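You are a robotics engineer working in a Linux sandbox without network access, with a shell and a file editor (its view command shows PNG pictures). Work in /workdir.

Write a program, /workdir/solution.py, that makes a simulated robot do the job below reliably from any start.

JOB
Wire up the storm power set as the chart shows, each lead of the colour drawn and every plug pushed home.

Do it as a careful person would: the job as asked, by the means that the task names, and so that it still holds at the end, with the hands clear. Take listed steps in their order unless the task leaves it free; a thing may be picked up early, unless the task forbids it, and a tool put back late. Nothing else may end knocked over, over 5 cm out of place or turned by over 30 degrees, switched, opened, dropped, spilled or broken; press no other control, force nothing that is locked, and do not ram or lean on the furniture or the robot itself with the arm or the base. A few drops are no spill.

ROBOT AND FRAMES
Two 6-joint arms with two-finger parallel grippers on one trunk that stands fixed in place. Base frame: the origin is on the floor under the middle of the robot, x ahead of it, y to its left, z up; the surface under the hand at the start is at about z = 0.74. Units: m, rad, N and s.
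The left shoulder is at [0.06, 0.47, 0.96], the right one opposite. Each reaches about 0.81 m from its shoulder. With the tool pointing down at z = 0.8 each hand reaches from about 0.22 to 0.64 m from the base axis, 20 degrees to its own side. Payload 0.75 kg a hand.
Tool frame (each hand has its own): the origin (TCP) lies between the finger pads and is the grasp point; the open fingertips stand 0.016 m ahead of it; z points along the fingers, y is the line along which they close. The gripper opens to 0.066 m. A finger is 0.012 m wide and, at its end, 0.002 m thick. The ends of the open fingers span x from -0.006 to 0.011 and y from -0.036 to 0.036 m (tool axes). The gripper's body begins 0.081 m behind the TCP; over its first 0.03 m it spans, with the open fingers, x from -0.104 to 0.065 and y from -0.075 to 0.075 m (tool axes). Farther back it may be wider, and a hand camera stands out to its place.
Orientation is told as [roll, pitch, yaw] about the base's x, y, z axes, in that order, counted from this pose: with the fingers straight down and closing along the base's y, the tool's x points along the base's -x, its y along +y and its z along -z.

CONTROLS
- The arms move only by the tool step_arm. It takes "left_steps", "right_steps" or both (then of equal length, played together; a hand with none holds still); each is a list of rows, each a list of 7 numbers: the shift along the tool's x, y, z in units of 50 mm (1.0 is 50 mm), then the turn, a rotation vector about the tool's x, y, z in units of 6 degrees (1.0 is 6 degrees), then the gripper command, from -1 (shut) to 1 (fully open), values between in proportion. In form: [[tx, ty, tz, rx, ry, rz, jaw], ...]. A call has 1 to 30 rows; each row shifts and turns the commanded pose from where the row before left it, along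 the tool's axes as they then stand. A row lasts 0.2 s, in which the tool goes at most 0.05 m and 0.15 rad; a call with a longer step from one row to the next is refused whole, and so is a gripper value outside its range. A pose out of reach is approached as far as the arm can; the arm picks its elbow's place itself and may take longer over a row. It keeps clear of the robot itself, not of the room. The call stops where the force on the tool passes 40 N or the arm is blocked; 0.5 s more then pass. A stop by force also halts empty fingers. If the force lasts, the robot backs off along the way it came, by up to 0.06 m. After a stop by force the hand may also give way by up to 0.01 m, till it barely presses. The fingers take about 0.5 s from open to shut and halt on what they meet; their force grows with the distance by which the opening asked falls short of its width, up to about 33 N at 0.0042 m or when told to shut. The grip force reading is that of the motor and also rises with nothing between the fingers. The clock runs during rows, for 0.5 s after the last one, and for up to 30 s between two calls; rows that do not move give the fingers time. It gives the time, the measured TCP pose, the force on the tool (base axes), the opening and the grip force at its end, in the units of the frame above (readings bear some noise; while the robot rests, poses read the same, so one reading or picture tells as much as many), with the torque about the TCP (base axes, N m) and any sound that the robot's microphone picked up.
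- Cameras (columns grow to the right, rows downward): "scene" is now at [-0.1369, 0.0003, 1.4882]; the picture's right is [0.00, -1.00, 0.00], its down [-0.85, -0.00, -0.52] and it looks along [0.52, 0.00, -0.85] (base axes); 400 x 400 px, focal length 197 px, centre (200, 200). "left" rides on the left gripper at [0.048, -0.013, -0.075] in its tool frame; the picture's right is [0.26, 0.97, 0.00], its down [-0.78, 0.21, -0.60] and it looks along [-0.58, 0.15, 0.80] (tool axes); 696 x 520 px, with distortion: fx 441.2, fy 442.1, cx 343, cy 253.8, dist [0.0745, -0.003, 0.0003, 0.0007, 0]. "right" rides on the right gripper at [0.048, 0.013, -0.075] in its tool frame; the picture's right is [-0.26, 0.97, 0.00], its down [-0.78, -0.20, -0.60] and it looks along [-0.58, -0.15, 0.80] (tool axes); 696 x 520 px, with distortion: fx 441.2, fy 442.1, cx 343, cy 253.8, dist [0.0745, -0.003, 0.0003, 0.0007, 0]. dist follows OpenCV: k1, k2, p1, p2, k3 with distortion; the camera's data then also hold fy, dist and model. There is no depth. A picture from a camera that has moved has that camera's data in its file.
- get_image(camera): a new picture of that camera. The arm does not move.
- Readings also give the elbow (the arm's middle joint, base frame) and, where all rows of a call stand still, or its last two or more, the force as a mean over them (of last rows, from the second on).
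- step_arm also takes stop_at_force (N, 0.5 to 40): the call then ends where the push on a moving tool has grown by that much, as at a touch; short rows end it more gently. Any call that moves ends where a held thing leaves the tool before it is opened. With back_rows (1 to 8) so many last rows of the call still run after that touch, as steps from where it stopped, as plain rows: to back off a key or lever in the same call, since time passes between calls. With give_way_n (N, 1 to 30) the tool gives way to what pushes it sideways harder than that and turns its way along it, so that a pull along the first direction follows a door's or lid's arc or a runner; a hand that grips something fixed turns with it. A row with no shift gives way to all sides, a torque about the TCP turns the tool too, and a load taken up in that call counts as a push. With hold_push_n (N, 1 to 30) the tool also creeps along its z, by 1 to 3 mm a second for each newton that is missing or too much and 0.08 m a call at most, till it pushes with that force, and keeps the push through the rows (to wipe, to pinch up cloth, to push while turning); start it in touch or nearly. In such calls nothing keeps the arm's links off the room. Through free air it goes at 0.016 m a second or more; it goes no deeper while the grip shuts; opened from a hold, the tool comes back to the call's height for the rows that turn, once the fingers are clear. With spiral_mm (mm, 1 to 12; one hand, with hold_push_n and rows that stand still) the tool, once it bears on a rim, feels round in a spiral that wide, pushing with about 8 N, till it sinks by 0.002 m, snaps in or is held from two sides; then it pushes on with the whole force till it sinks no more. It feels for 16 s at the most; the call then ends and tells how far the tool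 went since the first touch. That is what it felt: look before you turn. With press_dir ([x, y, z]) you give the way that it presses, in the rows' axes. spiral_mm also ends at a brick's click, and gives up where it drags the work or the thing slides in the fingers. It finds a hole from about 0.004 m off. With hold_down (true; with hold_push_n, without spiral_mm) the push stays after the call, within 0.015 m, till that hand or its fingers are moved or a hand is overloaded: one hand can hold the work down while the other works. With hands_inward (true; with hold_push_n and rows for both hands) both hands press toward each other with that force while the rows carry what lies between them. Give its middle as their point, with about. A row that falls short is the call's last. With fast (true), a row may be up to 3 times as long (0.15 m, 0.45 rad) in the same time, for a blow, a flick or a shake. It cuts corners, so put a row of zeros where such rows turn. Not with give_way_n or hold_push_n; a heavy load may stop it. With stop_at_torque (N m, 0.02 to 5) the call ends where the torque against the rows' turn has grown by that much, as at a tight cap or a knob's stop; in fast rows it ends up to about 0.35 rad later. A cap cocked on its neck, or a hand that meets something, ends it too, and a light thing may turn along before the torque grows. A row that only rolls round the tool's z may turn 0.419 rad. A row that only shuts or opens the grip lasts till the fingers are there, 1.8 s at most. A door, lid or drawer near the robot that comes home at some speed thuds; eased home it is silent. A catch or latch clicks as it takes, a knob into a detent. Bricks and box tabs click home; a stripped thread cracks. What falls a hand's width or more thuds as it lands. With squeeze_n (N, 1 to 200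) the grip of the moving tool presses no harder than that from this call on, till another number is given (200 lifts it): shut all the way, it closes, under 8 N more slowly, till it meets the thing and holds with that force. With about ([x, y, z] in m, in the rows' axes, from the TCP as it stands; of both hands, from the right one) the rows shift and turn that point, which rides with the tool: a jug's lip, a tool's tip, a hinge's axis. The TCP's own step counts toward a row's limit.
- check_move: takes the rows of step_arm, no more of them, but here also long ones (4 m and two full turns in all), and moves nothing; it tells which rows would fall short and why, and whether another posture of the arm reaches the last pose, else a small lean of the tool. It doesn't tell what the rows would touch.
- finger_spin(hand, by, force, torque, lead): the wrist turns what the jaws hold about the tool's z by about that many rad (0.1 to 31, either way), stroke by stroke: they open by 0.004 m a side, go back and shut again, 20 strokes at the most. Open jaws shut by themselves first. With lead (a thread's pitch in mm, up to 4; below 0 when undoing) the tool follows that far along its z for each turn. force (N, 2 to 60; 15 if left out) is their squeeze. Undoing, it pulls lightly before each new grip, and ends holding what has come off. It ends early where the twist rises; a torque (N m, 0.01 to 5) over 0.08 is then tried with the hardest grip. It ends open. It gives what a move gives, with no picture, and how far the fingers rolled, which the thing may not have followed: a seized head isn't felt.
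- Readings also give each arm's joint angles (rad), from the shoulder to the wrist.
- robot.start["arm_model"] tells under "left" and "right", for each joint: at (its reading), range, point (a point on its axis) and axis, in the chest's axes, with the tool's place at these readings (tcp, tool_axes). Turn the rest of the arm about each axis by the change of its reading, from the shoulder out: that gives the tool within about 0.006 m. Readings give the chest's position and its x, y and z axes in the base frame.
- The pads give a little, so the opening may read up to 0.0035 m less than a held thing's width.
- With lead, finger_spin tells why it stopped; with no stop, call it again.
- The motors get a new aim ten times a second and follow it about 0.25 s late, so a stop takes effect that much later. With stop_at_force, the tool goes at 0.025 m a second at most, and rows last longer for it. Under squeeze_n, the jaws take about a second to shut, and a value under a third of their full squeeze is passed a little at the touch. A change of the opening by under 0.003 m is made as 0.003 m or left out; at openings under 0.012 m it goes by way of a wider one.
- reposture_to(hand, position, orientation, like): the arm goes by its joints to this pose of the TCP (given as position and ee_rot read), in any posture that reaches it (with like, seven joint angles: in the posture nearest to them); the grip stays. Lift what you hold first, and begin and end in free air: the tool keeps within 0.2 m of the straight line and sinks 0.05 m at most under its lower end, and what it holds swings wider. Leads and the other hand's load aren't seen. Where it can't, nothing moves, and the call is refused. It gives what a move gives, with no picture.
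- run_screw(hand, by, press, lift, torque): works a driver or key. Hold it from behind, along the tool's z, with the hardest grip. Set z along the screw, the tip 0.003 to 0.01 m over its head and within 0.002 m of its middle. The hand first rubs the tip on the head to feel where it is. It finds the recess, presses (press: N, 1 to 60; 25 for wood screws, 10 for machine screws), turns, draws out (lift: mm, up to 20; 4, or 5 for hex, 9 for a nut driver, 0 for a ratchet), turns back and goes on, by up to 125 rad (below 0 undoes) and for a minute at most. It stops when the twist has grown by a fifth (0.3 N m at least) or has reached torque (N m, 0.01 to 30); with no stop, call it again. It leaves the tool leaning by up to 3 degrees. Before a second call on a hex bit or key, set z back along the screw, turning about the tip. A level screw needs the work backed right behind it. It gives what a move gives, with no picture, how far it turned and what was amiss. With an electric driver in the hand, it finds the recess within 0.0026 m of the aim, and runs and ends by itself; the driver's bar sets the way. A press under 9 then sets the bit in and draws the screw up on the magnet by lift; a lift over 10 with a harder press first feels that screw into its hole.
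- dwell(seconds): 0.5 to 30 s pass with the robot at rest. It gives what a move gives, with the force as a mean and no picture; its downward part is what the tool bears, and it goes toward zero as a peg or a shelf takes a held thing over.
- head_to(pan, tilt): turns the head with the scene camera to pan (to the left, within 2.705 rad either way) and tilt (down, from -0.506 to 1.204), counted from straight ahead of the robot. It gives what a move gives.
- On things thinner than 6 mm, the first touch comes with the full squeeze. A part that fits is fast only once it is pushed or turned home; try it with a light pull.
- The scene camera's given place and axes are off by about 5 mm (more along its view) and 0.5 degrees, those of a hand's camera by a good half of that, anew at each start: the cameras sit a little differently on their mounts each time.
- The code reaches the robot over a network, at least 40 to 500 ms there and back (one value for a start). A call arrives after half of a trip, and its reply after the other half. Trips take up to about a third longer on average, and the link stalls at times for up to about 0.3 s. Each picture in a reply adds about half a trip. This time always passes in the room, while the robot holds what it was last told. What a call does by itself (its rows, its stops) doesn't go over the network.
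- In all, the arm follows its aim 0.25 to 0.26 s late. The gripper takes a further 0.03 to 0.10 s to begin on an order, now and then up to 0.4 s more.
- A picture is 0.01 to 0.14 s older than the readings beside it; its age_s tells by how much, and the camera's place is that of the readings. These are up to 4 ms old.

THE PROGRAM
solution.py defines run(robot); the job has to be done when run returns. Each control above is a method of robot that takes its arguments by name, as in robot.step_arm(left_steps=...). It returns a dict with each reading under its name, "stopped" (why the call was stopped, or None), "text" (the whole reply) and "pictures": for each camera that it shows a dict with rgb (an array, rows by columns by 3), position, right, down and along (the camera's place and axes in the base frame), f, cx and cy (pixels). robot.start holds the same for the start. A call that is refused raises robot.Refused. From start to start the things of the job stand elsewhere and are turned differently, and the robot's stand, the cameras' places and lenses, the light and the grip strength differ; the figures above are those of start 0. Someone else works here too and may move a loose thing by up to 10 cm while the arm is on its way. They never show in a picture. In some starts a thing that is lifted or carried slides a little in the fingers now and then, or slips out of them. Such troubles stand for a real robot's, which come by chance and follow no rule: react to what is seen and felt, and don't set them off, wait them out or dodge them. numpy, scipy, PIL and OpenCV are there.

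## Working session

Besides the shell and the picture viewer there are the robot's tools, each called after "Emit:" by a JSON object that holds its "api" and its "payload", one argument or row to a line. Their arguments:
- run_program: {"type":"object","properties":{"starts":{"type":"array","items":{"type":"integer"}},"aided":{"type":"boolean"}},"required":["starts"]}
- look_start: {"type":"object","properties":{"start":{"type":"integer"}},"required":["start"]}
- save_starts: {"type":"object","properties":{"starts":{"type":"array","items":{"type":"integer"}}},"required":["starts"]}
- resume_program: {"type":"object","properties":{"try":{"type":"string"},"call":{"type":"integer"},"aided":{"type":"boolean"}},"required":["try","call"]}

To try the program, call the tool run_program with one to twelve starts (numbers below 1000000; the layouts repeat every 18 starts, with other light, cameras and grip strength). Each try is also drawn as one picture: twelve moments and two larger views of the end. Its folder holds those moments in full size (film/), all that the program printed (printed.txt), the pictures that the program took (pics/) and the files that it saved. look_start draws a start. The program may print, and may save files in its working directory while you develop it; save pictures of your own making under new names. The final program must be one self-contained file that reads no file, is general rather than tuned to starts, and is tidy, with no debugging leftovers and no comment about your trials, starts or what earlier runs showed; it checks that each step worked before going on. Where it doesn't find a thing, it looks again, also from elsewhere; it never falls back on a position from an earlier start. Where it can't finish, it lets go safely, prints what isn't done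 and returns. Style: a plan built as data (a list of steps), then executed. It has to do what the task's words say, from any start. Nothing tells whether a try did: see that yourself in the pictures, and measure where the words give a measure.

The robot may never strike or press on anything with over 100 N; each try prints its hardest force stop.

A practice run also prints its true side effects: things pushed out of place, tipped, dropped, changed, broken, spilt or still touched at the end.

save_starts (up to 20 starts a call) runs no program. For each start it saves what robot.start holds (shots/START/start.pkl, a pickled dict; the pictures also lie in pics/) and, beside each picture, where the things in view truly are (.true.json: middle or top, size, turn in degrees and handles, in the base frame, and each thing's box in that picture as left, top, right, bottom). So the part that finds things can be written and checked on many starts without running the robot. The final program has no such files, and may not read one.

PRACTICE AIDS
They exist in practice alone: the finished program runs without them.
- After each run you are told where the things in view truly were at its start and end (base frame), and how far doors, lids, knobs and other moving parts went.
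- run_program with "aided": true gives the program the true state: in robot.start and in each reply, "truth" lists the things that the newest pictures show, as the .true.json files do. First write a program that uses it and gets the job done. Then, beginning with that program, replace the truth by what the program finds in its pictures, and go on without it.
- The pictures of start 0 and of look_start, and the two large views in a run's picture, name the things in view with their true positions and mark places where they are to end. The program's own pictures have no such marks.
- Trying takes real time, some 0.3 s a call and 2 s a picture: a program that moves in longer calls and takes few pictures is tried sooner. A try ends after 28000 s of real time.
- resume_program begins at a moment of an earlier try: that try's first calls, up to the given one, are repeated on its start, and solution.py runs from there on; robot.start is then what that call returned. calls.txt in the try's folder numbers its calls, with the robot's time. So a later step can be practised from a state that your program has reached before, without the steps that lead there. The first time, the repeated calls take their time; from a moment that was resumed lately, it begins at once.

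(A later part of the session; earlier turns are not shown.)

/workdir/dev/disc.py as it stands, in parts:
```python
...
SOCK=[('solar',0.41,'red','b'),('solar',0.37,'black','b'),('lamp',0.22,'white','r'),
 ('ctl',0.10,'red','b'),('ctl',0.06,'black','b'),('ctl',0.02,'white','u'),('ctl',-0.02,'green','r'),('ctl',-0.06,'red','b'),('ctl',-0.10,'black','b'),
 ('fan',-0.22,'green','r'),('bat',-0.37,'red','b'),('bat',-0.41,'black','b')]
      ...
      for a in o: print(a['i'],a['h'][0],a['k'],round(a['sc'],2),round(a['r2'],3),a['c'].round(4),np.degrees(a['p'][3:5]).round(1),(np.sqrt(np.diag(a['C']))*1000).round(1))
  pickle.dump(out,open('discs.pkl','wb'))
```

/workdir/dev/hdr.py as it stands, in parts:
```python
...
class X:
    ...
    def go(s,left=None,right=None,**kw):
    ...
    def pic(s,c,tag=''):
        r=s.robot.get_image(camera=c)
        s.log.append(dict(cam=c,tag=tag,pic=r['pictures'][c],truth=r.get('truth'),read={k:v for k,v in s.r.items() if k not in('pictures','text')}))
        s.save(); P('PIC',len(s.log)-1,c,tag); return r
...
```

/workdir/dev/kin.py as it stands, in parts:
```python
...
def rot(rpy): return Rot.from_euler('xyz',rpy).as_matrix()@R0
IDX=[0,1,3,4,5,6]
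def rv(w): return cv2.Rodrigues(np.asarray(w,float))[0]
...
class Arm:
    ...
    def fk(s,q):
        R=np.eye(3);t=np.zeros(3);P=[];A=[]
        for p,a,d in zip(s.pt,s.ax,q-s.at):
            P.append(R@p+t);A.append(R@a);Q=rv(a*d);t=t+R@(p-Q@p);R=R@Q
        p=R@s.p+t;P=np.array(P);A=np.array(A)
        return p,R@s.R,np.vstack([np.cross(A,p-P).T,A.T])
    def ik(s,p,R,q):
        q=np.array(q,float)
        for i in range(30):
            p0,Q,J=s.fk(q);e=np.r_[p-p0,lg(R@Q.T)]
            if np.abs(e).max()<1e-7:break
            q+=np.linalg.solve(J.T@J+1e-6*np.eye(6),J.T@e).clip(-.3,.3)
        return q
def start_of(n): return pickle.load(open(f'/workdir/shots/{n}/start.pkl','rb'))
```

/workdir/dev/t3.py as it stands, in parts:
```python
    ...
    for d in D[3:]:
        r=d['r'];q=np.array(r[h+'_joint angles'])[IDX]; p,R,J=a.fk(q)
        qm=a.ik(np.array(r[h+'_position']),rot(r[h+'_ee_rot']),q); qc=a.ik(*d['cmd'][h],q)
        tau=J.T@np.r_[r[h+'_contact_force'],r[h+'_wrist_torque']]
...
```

```bash
cd /workdir/dev; cat > t4.py <<'EOF'
from disc import *
np.set_printoptions(precision=1,suppress=True,linewidth=170)
O=pickle.load(open('discs.pkl','rb'))
STS=[0,6,13]; S0={0:(0.546,0.0),6:(0.50,-0.145),13:(0.51,-0.10)}
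arms={(s,h):Arm(start_of(s),h) for s in STS for h in('left','right')}
for o in O:
    h=o['h'];r=o['read'];a=arms[o['st'],h]; R,t=o['cam']
    q=a.ik(np.array(r[h+'_position']),rot(r[h+'_ee_rot']),np.array(r[h+'_joint angles'])[IDX])
    o['q']=q; o['p0'],o['R0'],o['J']=a.fk(q)
    o['cl']=((o['c']-t)*1.006+t-o['p0'])@o['R0']; o['nl']=o['n']@o['R0']
    o['g']=o['J'][2]-0.08*np.cross(o['J'][3:].T,o['R0'][:,2])[:,2]
devs=['solar','lamp','fan','bat']
def res(x,mode,show=False):
    E=[];g=x[:5]; sag=x[5:11]
    for o in O:
        si=STS.index(o['st']); sp=x[11+si*27:11+si*27+27]; ap=sp[3:15] if o['h']=='left' else sp[15:27]
        dev,y,_,_=SOCK[o['k']]; y=y+(g[1+devs.index(dev)] if dev!='ctl' else 0)
        c=np.array([S0[o['st']][0]+sp[0]-sp[2]*y,S0[o['st']][1]+sp[1]+y,0.74+H+g[0]]); n=np.array([1,sp[2],0])
        p,R,_=arms[o['st'],o['h']].fk(o['q']+ap[:6]+sag*o['g'])
        Rm=rv(ap[9:12])
        e=np.r_[(p+R@(Rm@o['cl']+ap[6:9])-c)/0.001,(R@Rm@o['nl']-n)[1:]/0.005]; E.append(e)
    E=np.array(E)
    if show: return E
    pr=[x[:5]/0.02,sag/(0.05 if mode&1 else 1e-5)]
    for si in range(3):
        sp=x[11+si*27:11+si*27+27]; pr.append(sp[:3]/[.05,.05,.02])
        for ap in (sp[3:15],sp[15:27]): pr.append(ap/np.r_[[0.05]*6,[0.003]*3,[0.05 if mode&2 else 0.005]*3])
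    return np.concatenate([E.ravel()]+pr)
for mode in (0,1,3):
    s=least_squares(res,np.zeros(11+81),args=(mode,),x_scale=0.01,max_nfev=8); x=s.x
    E=res(x,mode,True); print('mode',mode,'cost',s.cost,'rms mm',E[:,:3].std(0),'deg',E[:,3:].std(0)*.005*57.3,'g',x[:5]*1000,'sag',x[5:11]*1000)
    for si in range(3):
        sp=x[11+si*27:11+si*27+27]*1000; print('  ',sp[:3],sp[3:15],'\n        ',sp[15:27])
EOF
export OPENBLAS_NUM_THREADS=1; time python3 t4.py
```

```text
mode 0 cost 183.15293311884872 rms mm [1.1 0.5 1. ] deg [0.2 0.3] g [10.1 -5.1 -5.   5.3  5.1] sag [ 0. -0. -0.  0. -0.  0.]
   [-7.   6.2 12. ] [  0.2 -14.9   4.2 -14.1  42.3  -0.3   3.4   2.7  -4.6  -1.2   0.8   0. ] 
         [ -3.   -9.7   2.5  57.9   6.6  62.1  -2.6  -2.1  -1.7   1.3 -11.2   0.6]
   [-3.1 -2.9  0.7] [ -4.2  -7.3  -8.5  20.   -2.4 -38.3   1.9   1.5  -1.1   1.5  -2.1   0.4] 
         [ 10.8 -14.9   9.4  -3.  -39.   39.3  -1.1  -1.    1.3   2.7   1.2   0.4]
   [-22.9  -6.4 -13.8] [ 22.7 -15.1   5.5   1.8 -28.9  32.2   1.3   2.9  -0.5   4.5  -0.9  -0.3] 
         [-17.8 -19.   13.5  41.8  36.9 -18.    1.5  -3.2  -0.3  -3.9  -2.7  -0.2]
mode 1 cost 182.74860549347977 rms mm [1.1 0.5 1. ] deg [0.2 0.3] g [10.8 -5.1 -5.   5.3  5.3] sag [ -0.   -5.3   3.7   8.6 -19.3   0. ]
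   [-7.4  6.2 12. ] [  1.  -19.5   6.6 -14.1  42.7   0.5   3.3   2.7  -4.7  -0.9   1.1  -0. ] 
         [ -2.2 -14.3   5.   57.9   7.   63.   -2.7  -2.1  -1.8   1.  -11.    0.6]
   [-3.4 -2.8  0.8] [ -3.7 -11.8  -6.1  20.   -2.1 -37.8   1.9   1.4  -1.2   1.5  -1.8   0.4] 
         [ 11.5 -19.3  11.5  -3.1 -38.6  39.9  -1.2  -0.9   1.2   2.7   1.5   0.4]
   [-23.2  -6.4 -13.8] [ 23.2 -19.6   7.6   1.6 -28.4  32.7   1.2   2.8  -0.5   4.5  -0.5  -0.3] 
         [-17.2 -23.5  15.7  41.7  37.2 -17.4   1.3  -3.1  -0.4  -4.1  -2.4  -0.2]
mode 3 cost 174.55575721484064 rms mm [1.1 0.5 1. ] deg [0.2 0.3] g [ 9.3 -5.3 -5.   5.7  6.7] sag [ -0.   -3.6   2.2 -10.  -11.1   0. ]
   [-9.3  4.5  8.7] [  4.7 -18.1   7.4 -13.8  41.9   0.4   3.5   2.6  -3.9  -1.2   0.   -0.4] 
         [ -1.5 -13.2  10.7  62.3  10.9  32.5  -3.   -1.6  -2.6  -0.1 -21.5  32.4]
   [-4.7 -3.   0.7] [ -1.7 -10.1  -4.4  20.2  -0.4 -17.9   1.7   1.3  -0.9   5.1  -5.8  17.9] 
         [ 12.1 -18.6  14.3  -1.2 -39.2  19.8  -0.9  -0.8   1.6   3.7  -1.4  19.8]
   [-24.1  -6.5 -14.2] [ 25.3 -17.5   7.9   0.8 -26.   18.    1.2   3.    0.1   9.5  -3.6 -17.9] 
         [-14.8 -20.6  15.5  40.9  41.8  -6.8   1.   -3.5   0.1 -11.6  -6.9  -6.9]
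real	1m24.223s
user	1m23.521s
sys	0m0.175s
```

```bash
cd /workdir; cat dev/hdr.py > solution.py; cat >> solution.py <<'EOF'
def J(w): return w/0.033-1
def run(robot):
    x=X(robot); D=[]; rng=np.random.default_rng(2); H=('left','right'); sg={'left':1,'right':-1}
    def rec(tag,r): D.append(dict(tag=tag,cmd={h:(x.st[h][0].copy(),x.st[h][1].copy()) for h in x.st},r={k:v for k,v in r.items() if k not in('pictures','text')}))
    def sync(h,p,rpy):
        r=robot.reposture_to(hand=h,position=[float(v) for v in p],orientation=[float(v) for v in rpy]); x.st[h]=(np.array(p),rot(rpy)); return r
    rec('start',robot.start)
    x.go(left=([0.30,0.45,1.0],[0,0,0]),right=([0.30,-0.45,1.0],[0,0,0]))
    T=x.pic('scene')['truth']; G={}
    for h,n in (('left','red plug'),('right','black plug')):
        t=max([t for t in T if t['name']==n and t['centre'][1]*sg[h]>-0.05],key=lambda t:t['centre'][0])
        psi=np.radians(t['yaw']+90); psi=(psi+np.pi)%(2*np.pi)-np.pi; d=np.array([np.cos(psi),np.sin(psi),0]); R=rot([0,-0.35,psi])
        G[h]=(np.array(t['centre'])-0.004*d-R[:,2]*0.009,R,psi)
    x.go(**{h:(G[h][0]+[0,0,0.10],G[h][1],J(0.04)) for h in H})
    for h in H: x.pic(h,'above')
    x.go(**{h:(G[h][0]+[0,0,0.02],G[h][1]) for h in H})
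    for h in H: x.pic(h,'near')
    for h in H:
        r=x.go(**{h:(G[h][0]+[0,0,-0.025],G[h][1])},stop_at_force=6,step=0.005); x.st[h]=(np.array(r[h+'_position']),G[h][1]); x.pic(h,'touch'); rec('touch'+h,r)
    x.go(**{h:(x.st[h][0],G[h][1],-1) for h in H},hold=3)
    for h in H: x.pic(h,'shut')
    x.go(**{h:(x.st[h][0]+[0,0,0.1],G[h][1]) for h in H})
    for h in H: sync(h,x.st[h][0]+[0,0,0.01],[0,-0.35,G[h][2]])
    for h in H: x.pic(h,'lift')
    x.pic('scene')
    yaw=1.4
    for i in range(40):
        y=0.25+0.17*np.sin(i*0.7); px=0.35+0.07*np.sin(i*1.1); z=0.83+0.04*np.sin(i*2.3)
        yaw=0.9+1.1*np.cos(i*0.45); th=0.3+0.25*np.sin(i*0.9); ro=rng.normal()*0.05
        if y<0.16: y=0.16
        r=x.go(left=([px,y,z],[ro,-th,-yaw]),right=([px,-y,z],[-ro,-th,yaw]),hold=2); rec('w',r)
        if i%10==9:
            for h in H: x.pic(h,'w')
    pickle.dump(D,open('D.pkl','wb'))
EOF
```

```text
(no output)
```

Emit:
{"api": "run_program", "payload": {
  "starts": [0,4,7,14],
  "aided": true
}}

```text
start 0: the program crashed; ended at 3 s after 2 calls; force stops 0; side effects: none; picture: runs/007_start0/film.png
truly, at the start (base frame, m): red lead middle [0.294, 0.379, 0.742]; red plug middle [0.364, 0.257, 0.746], turned -160.0 degrees; red plug middle [0.319, 0.241, 0.746], turned -160.0 degrees; green lead middle [0.433, -0.106, 0.746]; green plug middle [0.434, 0.009, 0.746], turned -13.0 degrees; green plug middle [0.481, -0.002, 0.746], turned -13.0 degrees; black lead middle [0.476, 0.289, 0.742]; black plug middle [0.473, 0.145, 0.746], turned 159.0 degrees; black plug middle [0.428, 0.163, 0.746], turned 159.0 degrees; red lead middle [0.52, -0.404, 0.742]; red plug middle [0.479, -0.285, 0.746], turned 30.0 degrees; red plug middle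 [0.521, -0.26, 0.746], turned 30.0 degrees; white lead middle [0.4, -0.034, 0.742]; white plug middle [0.463, -0.133, 0.746], turned -159.0 degrees; white plug middle [0.418, -0.15, 0.746], turned -160.0 degrees; black lead middle [0.352, -0.366, 0.742]
truly, at the end (base frame, m): red lead middle [0.294, 0.379, 0.742]; red plug middle [0.364, 0.257, 0.746], turned -160.0 degrees; red plug middle [0.319, 0.241, 0.746], turned -160.0 degrees; green lead middle [0.433, -0.106, 0.746]; green plug middle [0.434, 0.009, 0.746], turned -13.0 degrees; green plug middle [0.481, -0.002, 0.746], turned -13.0 degrees; black lead middle [0.476, 0.289, 0.742]; black plug middle [0.473, 0.145, 0.746], turned 159.0 degrees; black plug middle [0.428, 0.163, 0.746], turned 159.0 degrees; red lead middle [0.52, -0.404, 0.742]; white lead middle [0.4, -0.034, 0.742]; white plug middle [0.418, -0.15, 0.746], turned -160.0 degrees; black lead middle [0.352, -0.366, 0.742]; black plug middle [0.35, -0.225, 0.746], turned 11.0 degrees
Traceback (most recent call last):
  File "solution.py", line 51, in run
    t=max([t for t in T if t['name']==n and t['centre'][1]*sg[h]>-0.05],key=lambda t:t['centre'][0])
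ValueError: max() iterable argument is empty

start 4: the program crashed; ended at 3 s after 2 calls; force stops 0; side effects: none; picture: runs/007_start4/film.png
truly, at the start (base frame, m): red lead middle [0.31, 0.305, 0.742]; red plug middle [0.336, 0.167, 0.746], turned -179.0 degrees; red plug middle [0.288, 0.167, 0.746], turned -179.0 degrees; green lead middle [0.367, -0.073, 0.742]; green plug middle [0.334, 0.039, 0.746], turned 5.0 degrees; green plug middle [0.382, 0.043, 0.746], turned 5.0 degrees; black lead middle [0.485, 0.256, 0.742]; black plug middle [0.497, 0.116, 0.746], turned 175.0 degrees; black plug middle [0.449, 0.12, 0.746], turned 175.0 degrees; red lead middle [0.438, -0.387, 0.742]; red plug middle [0.405, -0.251, 0.746], turned 4.0 degrees; red plug middle [0.453, -0.248, 0.746], turned 4.0 degrees; white lead middle [0.429, -0.01, 0.742]; white plug middle [0.459, -0.121, 0.746], turned -173.0 degrees; white plug middle [0.411, -0.127, 0.746], turned -173.0 degrees; black lead middle [0.309, -0.407, 0.742]
truly, at the end (base frame, m): red lead middle [0.31, 0.305, 0.742]; red plug middle [0.336, 0.167, 0.746], turned -179.0 degrees; red plug middle [0.288, 0.167, 0.746], turned -179.0 degrees; green lead middle [0.367, -0.073, 0.742]; green plug middle [0.334, 0.039, 0.746], turned 5.0 degrees; green plug middle [0.382, 0.043, 0.746], turned 5.0 degrees; black lead middle [0.485, 0.256, 0.742]; black plug middle [0.497, 0.116, 0.746], turned 175.0 degrees; black plug middle [0.449, 0.12, 0.746], turned 175.0 degrees; red lead middle [0.438, -0.387, 0.742]; red plug middle [0.405, -0.251, 0.746], turned 4.0 degrees; red plug middle [0.453, -0.248, 0.746], turned 4.0 degrees; white lead middle [0.429, -0.01, 0.742];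 white plug middle [0.411, -0.127, 0.746], turned -173.0 degrees; black lead middle [0.309, -0.407, 0.742]; black plug middle [0.303, -0.267, 0.746], turned -7.0 degrees
Traceback (most recent call last):
  File "solution.py", line 51, in run
    t=max([t for t in T if t['name']==n and t['centre'][1]*sg[h]>-0.05],key=lambda t:t['centre'][0])
ValueError: max() iterable argument is empty

start 7: the program crashed; ended at 4 s after 2 calls; force stops 0; side effects: none; picture: runs/007_start7/film.png
truly, at the start (base frame, m): red lead middle [0.351, 0.31, 0.742]; red plug middle [0.363, 0.17, 0.746], turned 175.0 degrees; red plug middle [0.315, 0.174, 0.746], turned 175.0 degrees; green lead middle [0.287, -0.149, 0.742]; green plug middle [0.303, -0.033, 0.746], turned -20.0 degrees; green plug middle [0.348, -0.05, 0.746], turned -20.0 degrees; black lead middle [0.479, 0.287, 0.742]; black plug middle [0.469, 0.147, 0.746], turned 166.0 degrees; black plug middle [0.422, 0.159, 0.746], turned 166.0 degrees; red lead middle [0.476, -0.31, 0.742]; red plug middle [0.436, -0.181, 0.746], turned 17.0 degrees; red plug middle [0.482, -0.167, 0.746], turned 17.0 degrees; white lead middle [0.509, 0.03, 0.742]; white plug middle [0.496, -0.09, 0.746], turned 149.0 degrees; white plug middle [0.455, -0.064, 0.746], turned 149.0 degrees; black lead middle [0.36, -0.38, 0.742]
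truly, at the end (base frame, m): red lead middle [0.351, 0.31, 0.742]; red plug middle [0.363, 0.17, 0.746], turned 175.0 degrees; red plug middle [0.315, 0.174, 0.746], turned 175.0 degrees; green lead middle [0.287, -0.149, 0.742]; green plug middle [0.303, -0.033, 0.746], turned -20.0 degrees; green plug middle [0.348, -0.05, 0.746], turned -20.0 degrees; black lead middle [0.479, 0.287, 0.742]; black plug middle [0.469, 0.147, 0.746], turned 166.0 degrees; black plug middle [0.422, 0.159, 0.746], turned 166.0 degrees; red lead middle [0.476, -0.31, 0.742]; white lead middle [0.509, 0.03, 0.742]; white plug middle [0.496, -0.09, 0.746], turned 149.0 degrees; white plug middle [0.455, -0.064, 0.746], turned 149.0 degrees; black lead middle [0.36, -0.38, 0.742]; black plug middle [0.339, -0.241, 0.746], turned -1.0 degrees; black plug middle [0.387, -0.242, 0.746], turned -1.0 degrees
Traceback (most recent call last):
  File "solution.py", line 51, in run
    t=max([t for t in T if t['name']==n and t['centre'][1]*sg[h]>-0.05],key=lambda t:t['centre'][0])
ValueError: max() iterable argument is empty

start 14: the program crashed; ended at 26 s after 18 calls; force stops 0; side effects: st lead red1 is still touched; picture: runs/007_start14/film.png
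truly, at the start (base frame, m): red lead middle [0.324, 0.218, 0.742]; red plug middle [0.352, 0.08, 0.746], turned -178.0 degrees; red plug middle [0.304, 0.079, 0.746], turned -178.0 degrees; green lead middle [0.307, -0.151, 0.742]; green plug middle [0.295, -0.034, 0.746], turned -6.0 degrees; green plug middle [0.343, -0.04, 0.746], turned -6.0 degrees; black lead middle [0.492, 0.181, 0.742]; black plug middle [0.498, 0.038, 0.746], turned 162.0 degrees; black plug middle [0.453, 0.053, 0.746], turned 162.0 degrees; red lead middle [0.43, -0.395, 0.742]; red plug middle [0.394, -0.259, 0.746], turned 5.0 degrees; red plug middle [0.442, -0.255, 0.746], turned 5.0 degrees; white lead middle [0.414, -0.01, 0.742]; white plug middle [0.486, -0.103, 0.746], turned -154.0 degrees; white plug middle [0.442, -0.124, 0.746], turned -154.0 degrees; black lead middle [0.307, -0.447, 0.742]
truly, at the end (base frame, m): red lead middle [0.325, 0.214, 0.767]; red plug middle [0.342, 0.084, 0.836], turned -178.0 degrees; red plug middle [0.304, 0.079, 0.746], turned -178.0 degrees; green lead middle [0.307, -0.151, 0.742]; green plug middle [0.295, -0.034, 0.746], turned -6.0 degrees; green plug middle [0.343, -0.04, 0.746], turned -6.0 degrees; black lead middle [0.492, 0.181, 0.742]; black plug middle [0.453, 0.053, 0.746], turned 162.0 degrees; red lead middle [0.43, -0.395, 0.742]; white lead middle [0.414, -0.01, 0.742]; white plug middle [0.486, -0.103, 0.746], turned -154.0 degrees; white plug middle [0.442, -0.124, 0.746], turned -154.0 degrees; black lead middle [0.307, -0.447, 0.742]; black plug middle [0.282, -0.309, 0.746], turned 0.0 degrees; wiring chart middle [0.797, -0.103, 0.918], turned -86.0 degrees
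Traceback (most recent call last):
  File "solution.py", line 63, in run
    for h in H: sync(h,x.st[h][0]+[0,0,0.01],[0,-0.35,G[h][2]])
                ~~~~^^^^^^^^^^^^^^^^^^^^^^^^^^^^^^^^^^^^^^^^^^^
  File "solution.py", line 46, in sync
    r=robot.reposture_to(hand=h,position=[float(v) for v in p],orientation=[float(v) for v in rpy]); x.st[h]=(np.array(p),rot(rpy)); return r
Refused: it found no way there; nothing moved
```

```bash
cd /workdir; python3 - <<'EOF'
s=open('solution.py').read()
s=s.replace("""    T=x.pic('scene')['truth']; G={}
""","""    T=x.pic('scene')['truth']; G={}
    x.go(left=([0.33,0.22,0.90],[0,0,-1.4]),right=([0.33,-0.29,0.90],[0,0,1.4]))
    T=T+x.pic('left')['truth']+x.pic('right')['truth']
""")
s=s.replace("x.st[h]=(np.array(r[h+'_position']),G[h][1]); x.pic","x.st[h]=(np.r_[G[h][0][:2],r[h+'_position'][2]],G[h][1]); x.pic")
s=s.replace("    for h in H: sync(h,x.st[h][0]+[0,0,0.01],[0,-0.35,G[h][2]])\n","")
s=s.replace("    x.go(left=([0.30,0.45,1.0],[0,0,0]),right=([0.30,-0.45,1.0],[0,0,0]))\n","    for h in H: sync(h,[0.30,0.45*sg[h],1.0],[0,0,0])\n")
s=s.replace("            for h in H: x.pic(h,'w')\n","            for h in H: x.pic(h,'w')\n        pickle.dump(D,open('D.pkl','wb'))\n")
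open('solution.py','w').write(s)
EOF
```

```text
(no output)
```

Emit:
{"api": "run_program", "payload": {
  "starts": [0,4,7],
  "aided": true
}}

```text
start 0: the program crashed; ended at 7 s after 6 calls; force stops 0; side effects: none; picture: runs/008_start0/film.png
truly, at the start (base frame, m): red lead middle [0.294, 0.379, 0.742]; red plug middle [0.364, 0.257, 0.746], turned -160.0 degrees; red plug middle [0.319, 0.241, 0.746], turned -160.0 degrees; green lead middle [0.433, -0.106, 0.746]; green plug middle [0.434, 0.009, 0.746], turned -13.0 degrees; green plug middle [0.481, -0.002, 0.746], turned -13.0 degrees; black lead middle [0.476, 0.289, 0.742]; black plug middle [0.473, 0.145, 0.746], turned 159.0 degrees; black plug middle [0.428, 0.163, 0.746], turned 159.0 degrees; red lead middle [0.52, -0.404, 0.742]; red plug middle [0.479, -0.285, 0.746], turned 30.0 degrees; red plug middle [0.521, -0.26, 0.746], turned 30.0 degrees; white lead middle [0.4, -0.034, 0.742]; white plug middle [0.463, -0.133, 0.746], turned -159.0 degrees; white plug middle [0.418, -0.15, 0.746], turned -160.0 degrees; black lead middle [0.352, -0.366, 0.742]
truly, at the end (base frame, m): red lead middle [0.294, 0.379, 0.742]; red plug middle [0.364, 0.257, 0.746], turned -160.0 degrees; red plug middle [0.319, 0.241, 0.746], turned -160.0 degrees; green lead middle [0.433, -0.106, 0.746]; green plug middle [0.434, 0.009, 0.746], turned -13.0 degrees; green plug middle [0.481, -0.002, 0.746], turned -13.0 degrees; black lead middle [0.476, 0.289, 0.742]; black plug middle [0.473, 0.145, 0.746], turned 159.0 degrees; black plug middle [0.428, 0.163, 0.746], turned 159.0 degrees; red lead middle [0.52, -0.404, 0.742]; red plug middle [0.479, -0.285, 0.746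], turned 30.0 degrees; red plug middle [0.521, -0.26, 0.746], turned 30.0 degrees; white lead middle [0.4, -0.034, 0.742]; white plug middle [0.463, -0.133, 0.746], turned -159.0 degrees; white plug middle [0.418, -0.15, 0.746], turned -160.0 degrees; black lead middle [0.352, -0.366, 0.742]
Traceback (most recent call last):
  File "solution.py", line 53, in run
    t=max([t for t in T if t['name']==n and t['centre'][1]*sg[h]>-0.05],key=lambda t:t['centre'][0])
ValueError: max() iterable argument is empty

start 4: the program crashed; ended at 7 s after 6 calls; force stops 0; side effects: none; picture: runs/008_start4/film.png
truly, at the start (base frame, m): red lead middle [0.31, 0.305, 0.742]; red plug middle [0.336, 0.167, 0.746], turned -179.0 degrees; red plug middle [0.288, 0.167, 0.746], turned -179.0 degrees; green lead middle [0.367, -0.073, 0.742]; green plug middle [0.334, 0.039, 0.746], turned 5.0 degrees; green plug middle [0.382, 0.043, 0.746], turned 5.0 degrees; black lead middle [0.485, 0.256, 0.742]; black plug middle [0.497, 0.116, 0.746], turned 175.0 degrees; black plug middle [0.449, 0.12, 0.746], turned 175.0 degrees; red lead middle [0.438, -0.387, 0.742]; red plug middle [0.405, -0.251, 0.746], turned 4.0 degrees; red plug middle [0.453, -0.248, 0.746], turned 4.0 degrees; white lead middle [0.429, -0.01, 0.742]; white plug middle [0.459, -0.121, 0.746], turned -173.0 degrees; white plug middle [0.411, -0.127, 0.746], turned -173.0 degrees; black lead middle [0.309, -0.407, 0.742]
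truly, at the end (base frame, m): red lead middle [0.31, 0.305, 0.742]; red plug middle [0.336, 0.167, 0.746], turned -179.0 degrees; red plug middle [0.288, 0.167, 0.746], turned -179.0 degrees; green lead middle [0.367, -0.073, 0.742]; green plug middle [0.334, 0.039, 0.746], turned 5.0 degrees; green plug middle [0.382, 0.043, 0.746], turned 5.0 degrees; black lead middle [0.485, 0.256, 0.742]; black plug middle [0.497, 0.116, 0.746], turned 175.0 degrees; black plug middle [0.449, 0.12, 0.746], turned 175.0 degrees; red lead middle [0.438, -0.387, 0.742]; red plug middle [0.405, -0.251, 0.746], turned 4.0 degrees; red plug middle [0.453, -0.248, 0.746], turned 4.0 degrees; white lead middle [0.429, -0.01, 0.742]; white plug middle [0.459, -0.121, 0.746], turned -173.0 degrees; white plug middle [0.411, -0.127, 0.746], turned -173.0 degrees; black lead middle [0.309, -0.407, 0.742]
Traceback (most recent call last):
  File "solution.py", line 53, in run
    t=max([t for t in T if t['name']==n and t['centre'][1]*sg[h]>-0.05],key=lambda t:t['centre'][0])
ValueError: max() iterable argument is empty

start 7: the program crashed; ended at 10 s after 6 calls; force stops 0; side effects: none; picture: runs/008_start7/film.png
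truly, at the start (base frame, m): red lead middle [0.351, 0.31, 0.742]; red plug middle [0.363, 0.17, 0.746], turned 175.0 degrees; red plug middle [0.315, 0.174, 0.746], turned 175.0 degrees; green lead middle [0.287, -0.149, 0.742]; green plug middle [0.303, -0.033, 0.746], turned -20.0 degrees; green plug middle [0.348, -0.05, 0.746], turned -20.0 degrees; black lead middle [0.479, 0.287, 0.742]; black plug middle [0.469, 0.147, 0.746], turned 166.0 degrees; black plug middle [0.422, 0.159, 0.746], turned 166.0 degrees; red lead middle [0.476, -0.31, 0.742]; red plug middle [0.436, -0.181, 0.746], turned 17.0 degrees; red plug middle [0.482, -0.167, 0.746], turned 17.0 degrees; white lead middle [0.509, 0.03, 0.742]; white plug middle [0.496, -0.09, 0.746], turned 149.0 degrees; white plug middle [0.455, -0.064, 0.746], turned 149.0 degrees; black lead middle [0.36, -0.38, 0.742]
truly, at the end (base frame, m): red lead middle [0.351, 0.31, 0.742]; red plug middle [0.363, 0.17, 0.746], turned 175.0 degrees; red plug middle [0.315, 0.174, 0.746], turned 175.0 degrees; green lead middle [0.287, -0.149, 0.742]; green plug middle [0.303, -0.033, 0.746], turned -20.0 degrees; green plug middle [0.348, -0.05, 0.746], turned -20.0 degrees; black lead middle [0.479, 0.287, 0.742]; black plug middle [0.469, 0.147, 0.746], turned 166.0 degrees; black plug middle [0.422, 0.159, 0.746], turned 166.0 degrees; red lead middle [0.476, -0.31, 0.742]; red plug middle [0.436, -0.181, 0.746], turned 17.0 degrees; red plug middle [0.482, -0.167, 0.746], turned 17.0 degrees; white lead middle [0.509, 0.03, 0.742]; white plug middle [0.496, -0.09, 0.746], turned 149.0 degrees; white plug middle [0.455, -0.064, 0.746], turned 149.0 degrees; black lead middle [0.36, -0.38, 0.742]
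Traceback (most recent call last):
  File "solution.py", line 53, in run
    t=max([t for t in T if t['name']==n and t['centre'][1]*sg[h]>-0.05],key=lambda t:t['centre'][0])
ValueError: max() iterable argument is empty
```

```bash
cd /workdir; python3 - <<'EOF'
s=open('solution.py').read()
s=s.replace("""    T=T+x.pic('left')['truth']+x.pic('right')['truth']
""","""    L=min([t for t in T if t['name']=='black lead'],key=lambda t:t['centre'][1])
    b,a=sorted(sorted(L['corners'],key=lambda c:-c[1])[:2]); w=np.arctan2(a[1]-b[1],a[0]-b[0])
    T=T+[dict(name='black plug',centre=[a[0]-0.026*np.sin(w),a[1]+0.026*np.cos(w),0.746],yaw=np.degrees(w))]
    T=[t for t in T if not(t['name']=='black plug' and t['centre'][1]>0)]
""")
s=s.replace("t['centre'][1]*sg[h]>-0.05","t['centre'][1]*sg[h]>0")
s=s.replace("x.pic(h,'lift')","x.pic(h,'lift'); rec('lift',robot.dwell(seconds=0.5))")
open('solution.py','w').write(s)
EOF
python3 -c "
import pickle
for l in pickle.load(open('/workdir/runs/008_start0/log.pkl','rb')): print(l['cam'],[(t['name'][:7],t['centre'][:2]) for t in l['truth'] if 'plug' in t['name']])"
```

```text
scene [('red plu', [0.364, 0.257]), ('red plu', [0.319, 0.241]), ('green p', [0.434, 0.009]), ('green p', [0.481, -0.002]), ('black p', [0.473, 0.145]), ('black p', [0.428, 0.163]), ('red plu', [0.479, -0.285]), ('red plu', [0.521, -0.26]), ('white p', [0.463, -0.133]), ('white p', [0.418, -0.15])]
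left [('red plu', [0.364, 0.257]), ('red plu', [0.319, 0.241]), ('green p', [0.434, 0.009]), ('green p', [0.481, -0.002]), ('black p', [0.473, 0.145]), ('black p', [0.428, 0.163]), ('red plu', [0.479, -0.285]), ('red plu', [0.521, -0.26]), ('white p', [0.463, -0.133]), ('white p', [0.418, -0.15])]
right [('red plu', [0.364, 0.257]), ('red plu', [0.319, 0.241]), ('green p', [0.434, 0.009]), ('green p', [0.481, -0.002]), ('black p', [0.473, 0.145]), ('black p', [0.428, 0.163]), ('red plu', [0.479, -0.285]), ('red plu', [0.521, -0.26]), ('white p', [0.463, -0.133]), ('white p', [0.418, -0.15])]
```

Emit:
{"api": "run_program", "payload": {
  "starts": [0,4,7],
  "aided": true
}}

```text
start 0: the program ran to its end; ended at 92 s after 71 calls; force stops 0; side effects: st lead red1 a is still touched; st lead black2 b is still touched; picture: runs/009_start0/film.png
truly, at the start (base frame, m): red lead middle [0.294, 0.379, 0.742]; red plug middle [0.364, 0.257, 0.746], turned -160.0 degrees; red plug middle [0.319, 0.241, 0.746], turned -160.0 degrees; green lead middle [0.433, -0.106, 0.746]; green plug middle [0.434, 0.009, 0.746], turned -13.0 degrees; green plug middle [0.481, -0.002, 0.746], turned -13.0 degrees; black lead middle [0.476, 0.289, 0.742]; black plug middle [0.473, 0.145, 0.746], turned 159.0 degrees; black plug middle [0.428, 0.163, 0.746], turned 159.0 degrees; red lead middle [0.52, -0.404, 0.742]; red plug middle [0.479, -0.285, 0.746], turned 30.0 degrees; red plug middle [0.521, -0.26, 0.746], turned 30.0 degrees; white lead middle [0.4, -0.034, 0.742]; white plug middle [0.463, -0.133, 0.746], turned -159.0 degrees; white plug middle [0.418, -0.15, 0.746], turned -160.0 degrees; black lead middle [0.352, -0.366, 0.742]
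truly, at the end (base frame, m): red lead middle [0.357, 0.448, 0.753]; red plug middle [0.455, 0.535, 0.798], turned 176.0 degrees; red plug middle [0.359, 0.222, 0.746], turned -176.0 degrees; green lead middle [0.433, -0.106, 0.746]; green plug middle [0.434, 0.009, 0.746], turned -13.0 degrees; green plug middle [0.481, -0.002, 0.746], turned -13.0 degrees; black lead middle [0.476, 0.289, 0.742]; black plug middle [0.473, 0.145, 0.746], turned 159.0 degrees; black plug middle [0.428, 0.163, 0.746], turned 159.0 degrees; red lead middle [0.52, -0.404, 0.742]; red plug middle [0.479, -0.285, 0.746], turned 30.0 degrees; red plug middle [0.521, -0.26, 0.746], turned 30.0 degrees; white lead middle [0.4, -0.034, 0.742]; white plug middle [0.463, -0.133, 0.746], turned -159.0 degrees; white plug middle [0.418, -0.15, 0.746], turned -160.0 degrees; black lead middle [0.301, -0.381, 0.756]

start 4: the program ran to its end; ended at 91 s after 71 calls; force stops 0; side effects: st lead red1 a is still touched; st lead black2 b is still touched; picture: runs/009_start4/film.png
truly, at the start (base frame, m): red lead middle [0.31, 0.305, 0.742]; red plug middle [0.336, 0.167, 0.746], turned -179.0 degrees; red plug middle [0.288, 0.167, 0.746], turned -179.0 degrees; green lead middle [0.367, -0.073, 0.742]; green plug middle [0.334, 0.039, 0.746], turned 5.0 degrees; green plug middle [0.382, 0.043, 0.746], turned 5.0 degrees; black lead middle [0.485, 0.256, 0.742]; black plug middle [0.497, 0.116, 0.746], turned 175.0 degrees; black plug middle [0.449, 0.12, 0.746], turned 175.0 degrees; red lead middle [0.438, -0.387, 0.742]; red plug middle [0.405, -0.251, 0.746], turned 4.0 degrees; red plug middle [0.453, -0.248, 0.746], turned 4.0 degrees; white lead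 middle [0.429, -0.01, 0.742]; white plug middle [0.459, -0.121, 0.746], turned -173.0 degrees; white plug middle [0.411, -0.127, 0.746], turned -173.0 degrees; black lead middle [0.309, -0.407, 0.742]
truly, at the end (base frame, m): red lead middle [0.412, 0.423, 0.78]; red plug middle [0.437, 0.496, 0.91], turned -165.0 degrees; red plug middle [0.419, 0.205, 0.746], turned -177.0 degrees; green lead middle [0.369, -0.073, 0.742]; black lead middle [0.485, 0.256, 0.742]; red lead middle [0.438, -0.387, 0.742]; red plug middle [0.405, -0.251, 0.746], turned 4.0 degrees; white lead middle [0.429, -0.01, 0.742]; white plug middle [0.411, -0.127, 0.746], turned -173.0 degrees; black lead middle [0.306, -0.349, 0.771]; black plug middle [0.335, -0.404, 0.883], turned -18.0 degrees

start 7: the program ran to its end; ended at 115 s after 71 calls; force stops 0; side effects: st lead red1 a is still touched; st lead black2 b is still touched; picture: runs/009_start7/film.png
truly, at the start (base frame, m): red lead middle [0.351, 0.31, 0.742]; red plug middle [0.363, 0.17, 0.746], turned 175.0 degrees; red plug middle [0.315, 0.174, 0.746], turned 175.0 degrees; green lead middle [0.287, -0.149, 0.742]; green plug middle [0.303, -0.033, 0.746], turned -20.0 degrees; green plug middle [0.348, -0.05, 0.746], turned -20.0 degrees; black lead middle [0.479, 0.287, 0.742]; black plug middle [0.469, 0.147, 0.746], turned 166.0 degrees; black plug middle [0.422, 0.159, 0.746], turned 166.0 degrees; red lead middle [0.476, -0.31, 0.742]; red plug middle [0.436, -0.181, 0.746], turned 17.0 degrees; red plug middle [0.482, -0.167, 0.746], turned 17.0 degrees; white lead middle [0.509, 0.03, 0.742]; white plug middle [0.496, -0.09, 0.746], turned 149.0 degrees; white plug middle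 [0.455, -0.064, 0.746], turned 149.0 degrees; black lead middle [0.36, -0.38, 0.742]
truly, at the end (base frame, m): red lead middle [0.328, 0.33, 0.777]; red plug middle [0.311, 0.377, 0.882], turned -84.0 degrees; red plug middle [0.399, 0.154, 0.746], turned -158.0 degrees; green lead middle [0.288, -0.15, 0.742]; green plug middle [0.303, -0.033, 0.746], turned -20.0 degrees; green plug middle [0.348, -0.05, 0.746], turned -20.0 degrees; black lead middle [0.479, 0.287, 0.742]; black plug middle [0.469, 0.147, 0.746], turned 166.0 degrees; red lead middle [0.476, -0.31, 0.742]; red plug middle [0.436, -0.181, 0.746], turned 17.0 degrees; red plug middle [0.482, -0.167, 0.746], turned 17.0 degrees; white lead middle [0.509, 0.03, 0.742]; white plug middle [0.455, -0.064, 0.746], turned 149.0 degrees; black lead middle [0.282, -0.348, 0.774]; black plug middle [0.319, -0.187, 0.746], turned -39.0 degrees; black plug middle [0.298, -0.372, 0.888], turned -95.0 degrees
```

```bash
cd /workdir/dev; cat > t5.py <<'EOF'
from kin import *
from scipy.optimize import least_squares
np.set_printoptions(precision=1,suppress=True,linewidth=170)
import os
print(os.popen("grep -o \"'[a-z]* hand [^}]*\" ../runs/009_start0/log.txt | cut -c1-200 | head -4; grep -h -A1 'touch' ../runs/009_start*/log.txt | grep -c .; grep -h 'stopped in' ../runs/009_start*/log.txt | cut -c1-110").read())
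for st in (0,4,7):
    D=pickle.load(open(f'../runs/009_start{st}/D.pkl','rb')); h='left'; a=Arm(D[0]['r'],h); M=[]
    for d in D:
        if d['tag'] not in('w','lift'): continue
        r=d['r']; p=np.array(r[h+'_position'])
        t=min([t for t in r['truth'] if t['name']=='red plug'],key=lambda t:np.linalg.norm(t['centre']-p))
        q=a.ik(p,rot(r[h+'_ee_rot']),np.array(r[h+'_joint angles'])[IDX]); _,R,J=a.fk(q)
        g=J[2]-0.08*np.cross(J[3:].T,R[:,2])[:,2]
        M.append((q,np.array(t['centre']),np.radians(t['yaw']+90),np.radians(t['tilt']),g,t))
    print([ (m[5]['yaw'],m[5]['tilt']) for m in M[:6]], [round(m[0][4],1) for m in M])
    def res(x,mode,show=False):
        E=[]
        for q,c,yaw,tilt,g,_ in M:
            p,R,_=a.fk(q+x[:6]+x[11:17]*g+x[20:26]*np.tanh(g/0.01)); d=R@rv([0,x[9],x[10]])@[-1,0,0]
            E.append(np.r_[(p+R@x[6:9]+x[17:20]-c)/0.0005,((np.arctan2(d[1],d[0])-yaw+np.pi)%(2*np.pi)-np.pi)/0.006,(abs(np.arcsin(d[2]))-abs(np.pi/2-tilt))/0.006])
        if show: return np.array(E)
        return np.r_[np.ravel(E),x[:6]/0.05,x[6:9]/0.02,x[10]/0.01,x[11:17]/(0.1 if mode&1 else 1e-5),x[17:20]/(0.01 if mode&2 else 1e-5),x[20:26]/(0.02 if mode&4 else 1e-5)]
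    for mode in (0,1,2,7):
        x0=np.zeros(26);x0[9]=0.35
        s=least_squares(res,x0,args=(mode,),x_scale=0.01,max_nfev=10,loss='soft_l1');E=res(s.x,mode,True)
        print(st,mode,round(s.cost),'mm',E[:,:3].std(0)*.5,'deg',E[:,3:].std(0)*.006*57.3,s.x[:11]*1000,s.x[11:]*1000 if mode else '')
EOF
export OPENBLAS_NUM_THREADS=1; time python3 t5.py
```

```text
'right hand out of reach, approached as far as the arm can': "row 4 (row 4: the arm can't take that pose from this posture; short by 0.02 m and 0.07 rad)"
'right hand out of reach, approached as far as the arm can': "row 4 (row 4: the arm can't take that pose from this posture; short by 0.02 m and 0.07 rad)"
'left hand out of reach, approached as far as the arm can': "row 1 (row 1: the arm can't take that pose from this posture; short by 0.019 m and 0.122 rad)", 'right hand out of reach, approached as far
'left hand out of reach, approached as far as the arm can': "row 1 (row 1: the arm can't take that pose from this posture; short by 0.019 m and 0.122 rad)", 'right hand out of reach, approached as far
14
GO l [0.3616 0.2637 0.7295] -> [0.3613, 0.264, 0.7596] [-0.002, -0.351, -1.222] F [-1.6, 1.0, 5.9] w 0.0396 0.
GO r [ 0.3514 -0.2314  0.7295] -> [0.3533, -0.2303, 0.7555] [-0.007, -0.352, 1.766] F [-0.8, -1.7, 4.6] w 0.03
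GO l [0.3359 0.1741 0.7295] -> [0.3325, 0.1763, 0.7544] [-0.009, -0.342, -1.552] F [-0.5, 0.3, 3.5] w 0.0399 0
GO r [ 0.3494 -0.2792  0.7295] -> [0.351, -0.2774, 0.762] [-0.003, -0.354, 1.436] F [1.3, 2.8, 1.8] w 0.0398 0
GO l [0.3636 0.1771 0.7295] -> [0.3626, 0.1772, 0.7585] [-0.005, -0.346, -1.656] F [-2.8, 1.1, 6.7] w 0.0395 0
GO r [ 0.3864 -0.2481  0.7295] -> [0.3871, -0.2478, 0.7594] [-0.002, -0.351, 1.552] F [0.1, -0.6, 3.3] w 0.04 

[(-161.0, 88), (-161.0, 88), (155.0, 88), (159.0, 101), (176.0, 105), (-161.0, 96)] [np.float64(0.6), np.float64(0.6), np.float64(0.8), np.float64(1.1), np.float64(0.9), np.float64(0.8), np.float64(0.5), np.float64(0.7), np.float64(1.0), np.float64(0.8), np.float64(0.7), np.float64(0.4), np.float64(-0.1), np.float64(-0.1), np.float64(-0.1), np.float64(-0.1), np.float64(-0.2), np.float64(-0.1), np.float64(-0.1), np.float64(-0.1), np.float64(-0.1), np.float64(-0.3), np.float64(-0.1), np.float64(-0.1), np.float64(-0.0), np.float64(-0.1), np.float64(-0.5), np.float64(-0.8), np.float64(-0.7), np.float64(-0.8), np.float64(-1.2), np.float64(-1.3), np.float64(-1.2), np.float64(-0.8), np.float64(-0.4), np.float64(-0.6), np.float64(-0.6), np.float64(-0.4), np.float64(-0.5), np.float64(-0.7), np.float64(-1.1), np.float64(-1.2)]
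0 0 1088 mm [4.1 2.8 2.2] deg [1.9 3.3] [ -1.8  -2.9 -13.8  -4.1  19.4  -2.7   1.1   4.3  19.2 345.8   2.9] 
0 1 1014 mm [3.3 2.5 2.1] deg [1.9 3.2] [ -1.8  -3.8 -13.3  -4.8  23.4  -3.2   1.2   3.5  20.4 344.9   3.3] [ 0.   1.4  3.2 -0.  -0.1 -0.   0.   0.   0.3 -0.   0.   0.   0.   0.  -0. ]
0 2 1058 mm [4.1 2.5 2.3] deg [1.9 3.7] [  3.6  -1.7  -4.9  -1.1  16.3  -2.   -0.8  -0.5  10.9 346.5   2.1] [-0.   0.   0.  -0.   0.  -0.   9.4  2.3 -5.7  0.   0.   0.  -0.   0.  -0. ]
0 7 927 mm [3.1 2.4 2.1] deg [1.9 3.4] [  5.   -1.6  -3.7  -1.3  21.6  -2.5  -0.2  -1.2  12.8 345.    2.6] [ 0.   0.3  1.3 -0.   0.1 -0.   8.3  3.1 -5.3  0.   1.6  3.7 -0.2  2.3 -0. ]
[(-177.0, 91), (-177.0, 91), (159.0, 92), (163.0, 104), (-179.0, 106), (-156.0, 98)] [np.float64(0.7), np.float64(0.7), np.float64(0.8), np.float64(1.1), np.float64(0.9), np.float64(0.8), np.float64(0.5), np.float64(0.7), np.float64(1.0), np.float64(0.8), np.float64(0.7), np.float64(0.4), np.float64(0.0), np.float64(0.0), np.float64(0.1), np.float64(0.2), np.float64(0.3), np.float64(0.1), np.float64(0.1), np.float64(-0.3), np.float64(-0.4), np.float64(-0.4), np.float64(-0.5), np.float64(-0.5), np.float64(-0.8), np.float64(-0.8), np.float64(-0.3), np.float64(-0.7), np.float64(-0.7), np.float64(-0.7), np.float64(-0.3), np.float64(0.1), np.float64(0.1), np.float64(0.1), np.float64(0.1), np.float64(-0.3), np.float64(-0.3), np.float64(-0.2), np.float64(-0.2), np.float64(-0.7), np.float64(-0.9), np.float64(-0.9)]
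4 0 793 mm [2.7 3.2 2. ] deg [3.9 1. ] [-40.8   3.  -18.2  73.4  62.7  -2.5  -5.9   1.4  19.1 363.8   3.3] 
4 1 793 mm [2.7 3.2 2. ] deg [3.9 1. ] [-40.8   2.5 -17.3  73.3  62.3  -2.4  -5.8   1.4  19.  363.6   3.2] [-0.  -2.2  4.8  0.8 -2.2  0.   0.   0.   0.  -0.  -0.   0.   0.  -0.   0. ]
4 2 695 mm [3.  2.6 1.7] deg [3.8 0.7] [-25.9  -7.5  -7.7  98.4  61.4  -0.8  -5.8  -1.5  13.  363.5   2.1] [ 0.   0.   0.   0.  -0.   0.  10.6  6.2 -5.3 -0.   0.   0.   0.  -0.   0. ]
4 7 967 mm [2.9 4.3 2.6] deg [4.  1.5] [-13.8   0.7  -4.6  39.2  53.3  16.5  -3.3   4.5  20.5 350.8 -16.8] [ 0.   1.2  4.8  0.1 -0.   0.   7.5  4.3  4.8 -0.  -0.7  4.5  0.5 -1.5  0. ]
[(174.0, 90), (174.0, 90), (156.0, 89), (160.0, 101), (178.0, 104), (-159.0, 95)] [np.float64(0.8), np.float64(0.8), np.float64(0.8), np.float64(1.1), np.float64(0.9), np.float64(0.8), np.float64(0.5), np.float64(0.7), np.float64(1.0), np.float64(0.9), np.float64(0.7), np.float64(0.4), np.float64(0.0), np.float64(0.0), np.float64(0.0), np.float64(0.0), np.float64(0.2), np.float64(0.2), np.float64(0.5), np.float64(0.6), np.float64(0.4), np.float64(0.3), np.float64(0.3), np.float64(0.3), np.float64(0.7), np.float64(0.6), np.float64(0.1), np.float64(0.6), np.float64(0.6), np.float64(0.4), np.float64(0.8), np.float64(0.9), np.float64(0.9), np.float64(0.3), np.float64(0.4), np.float64(0.8), np.float64(0.8), np.float64(0.7), np.float64(0.6), np.float64(0.5), np.float64(0.5), np.float64(0.4)]
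7 0 435 mm [0.8 0.9 0.8] deg [2.7 1.1] [ -4.7  -1.4   0.7  -1.4   9.9  -0.7  -4.4   0.5  15.  344.6   0.7] 
7 1 435 mm [0.8 0.9 0.8] deg [2.7 1.1] [ -4.6  -1.4   0.7  -1.4   9.8  -0.7  -4.5   0.5  14.9 344.7   0.7] [-0.   0.5 -0.5  0.1  0.2  0.   0.   0.  -0.1  0.   0.  -0.   0.   0.   0. ]
7 2 557 mm [1.7 1.8 1.1] deg [2.7 1.4] [ -0.6   1.1   2.1  -0.5   3.8  -0.2  -6.2  -0.7  10.3 348.    0.2] [-0.   0.  -0.   0.   0.   0.   2.5  1.4 -3.4  0.   0.  -0.   0.   0.   0. ]
7 7 587 mm [1.8 1.9 1.1] deg [2.7 1.4] [ -0.7   0.7   1.4  -0.5   3.1  -0.2  -6.3  -0.8   9.7 348.2   0.2] [ 0.  -0.2 -0.3  0.   0.1  0.   2.9  1.2 -3.3  0.  -0.7 -1.4  1.1  1.1  0. ]
real	0m35.352s
user	0m34.457s
sys	0m0.290s
```

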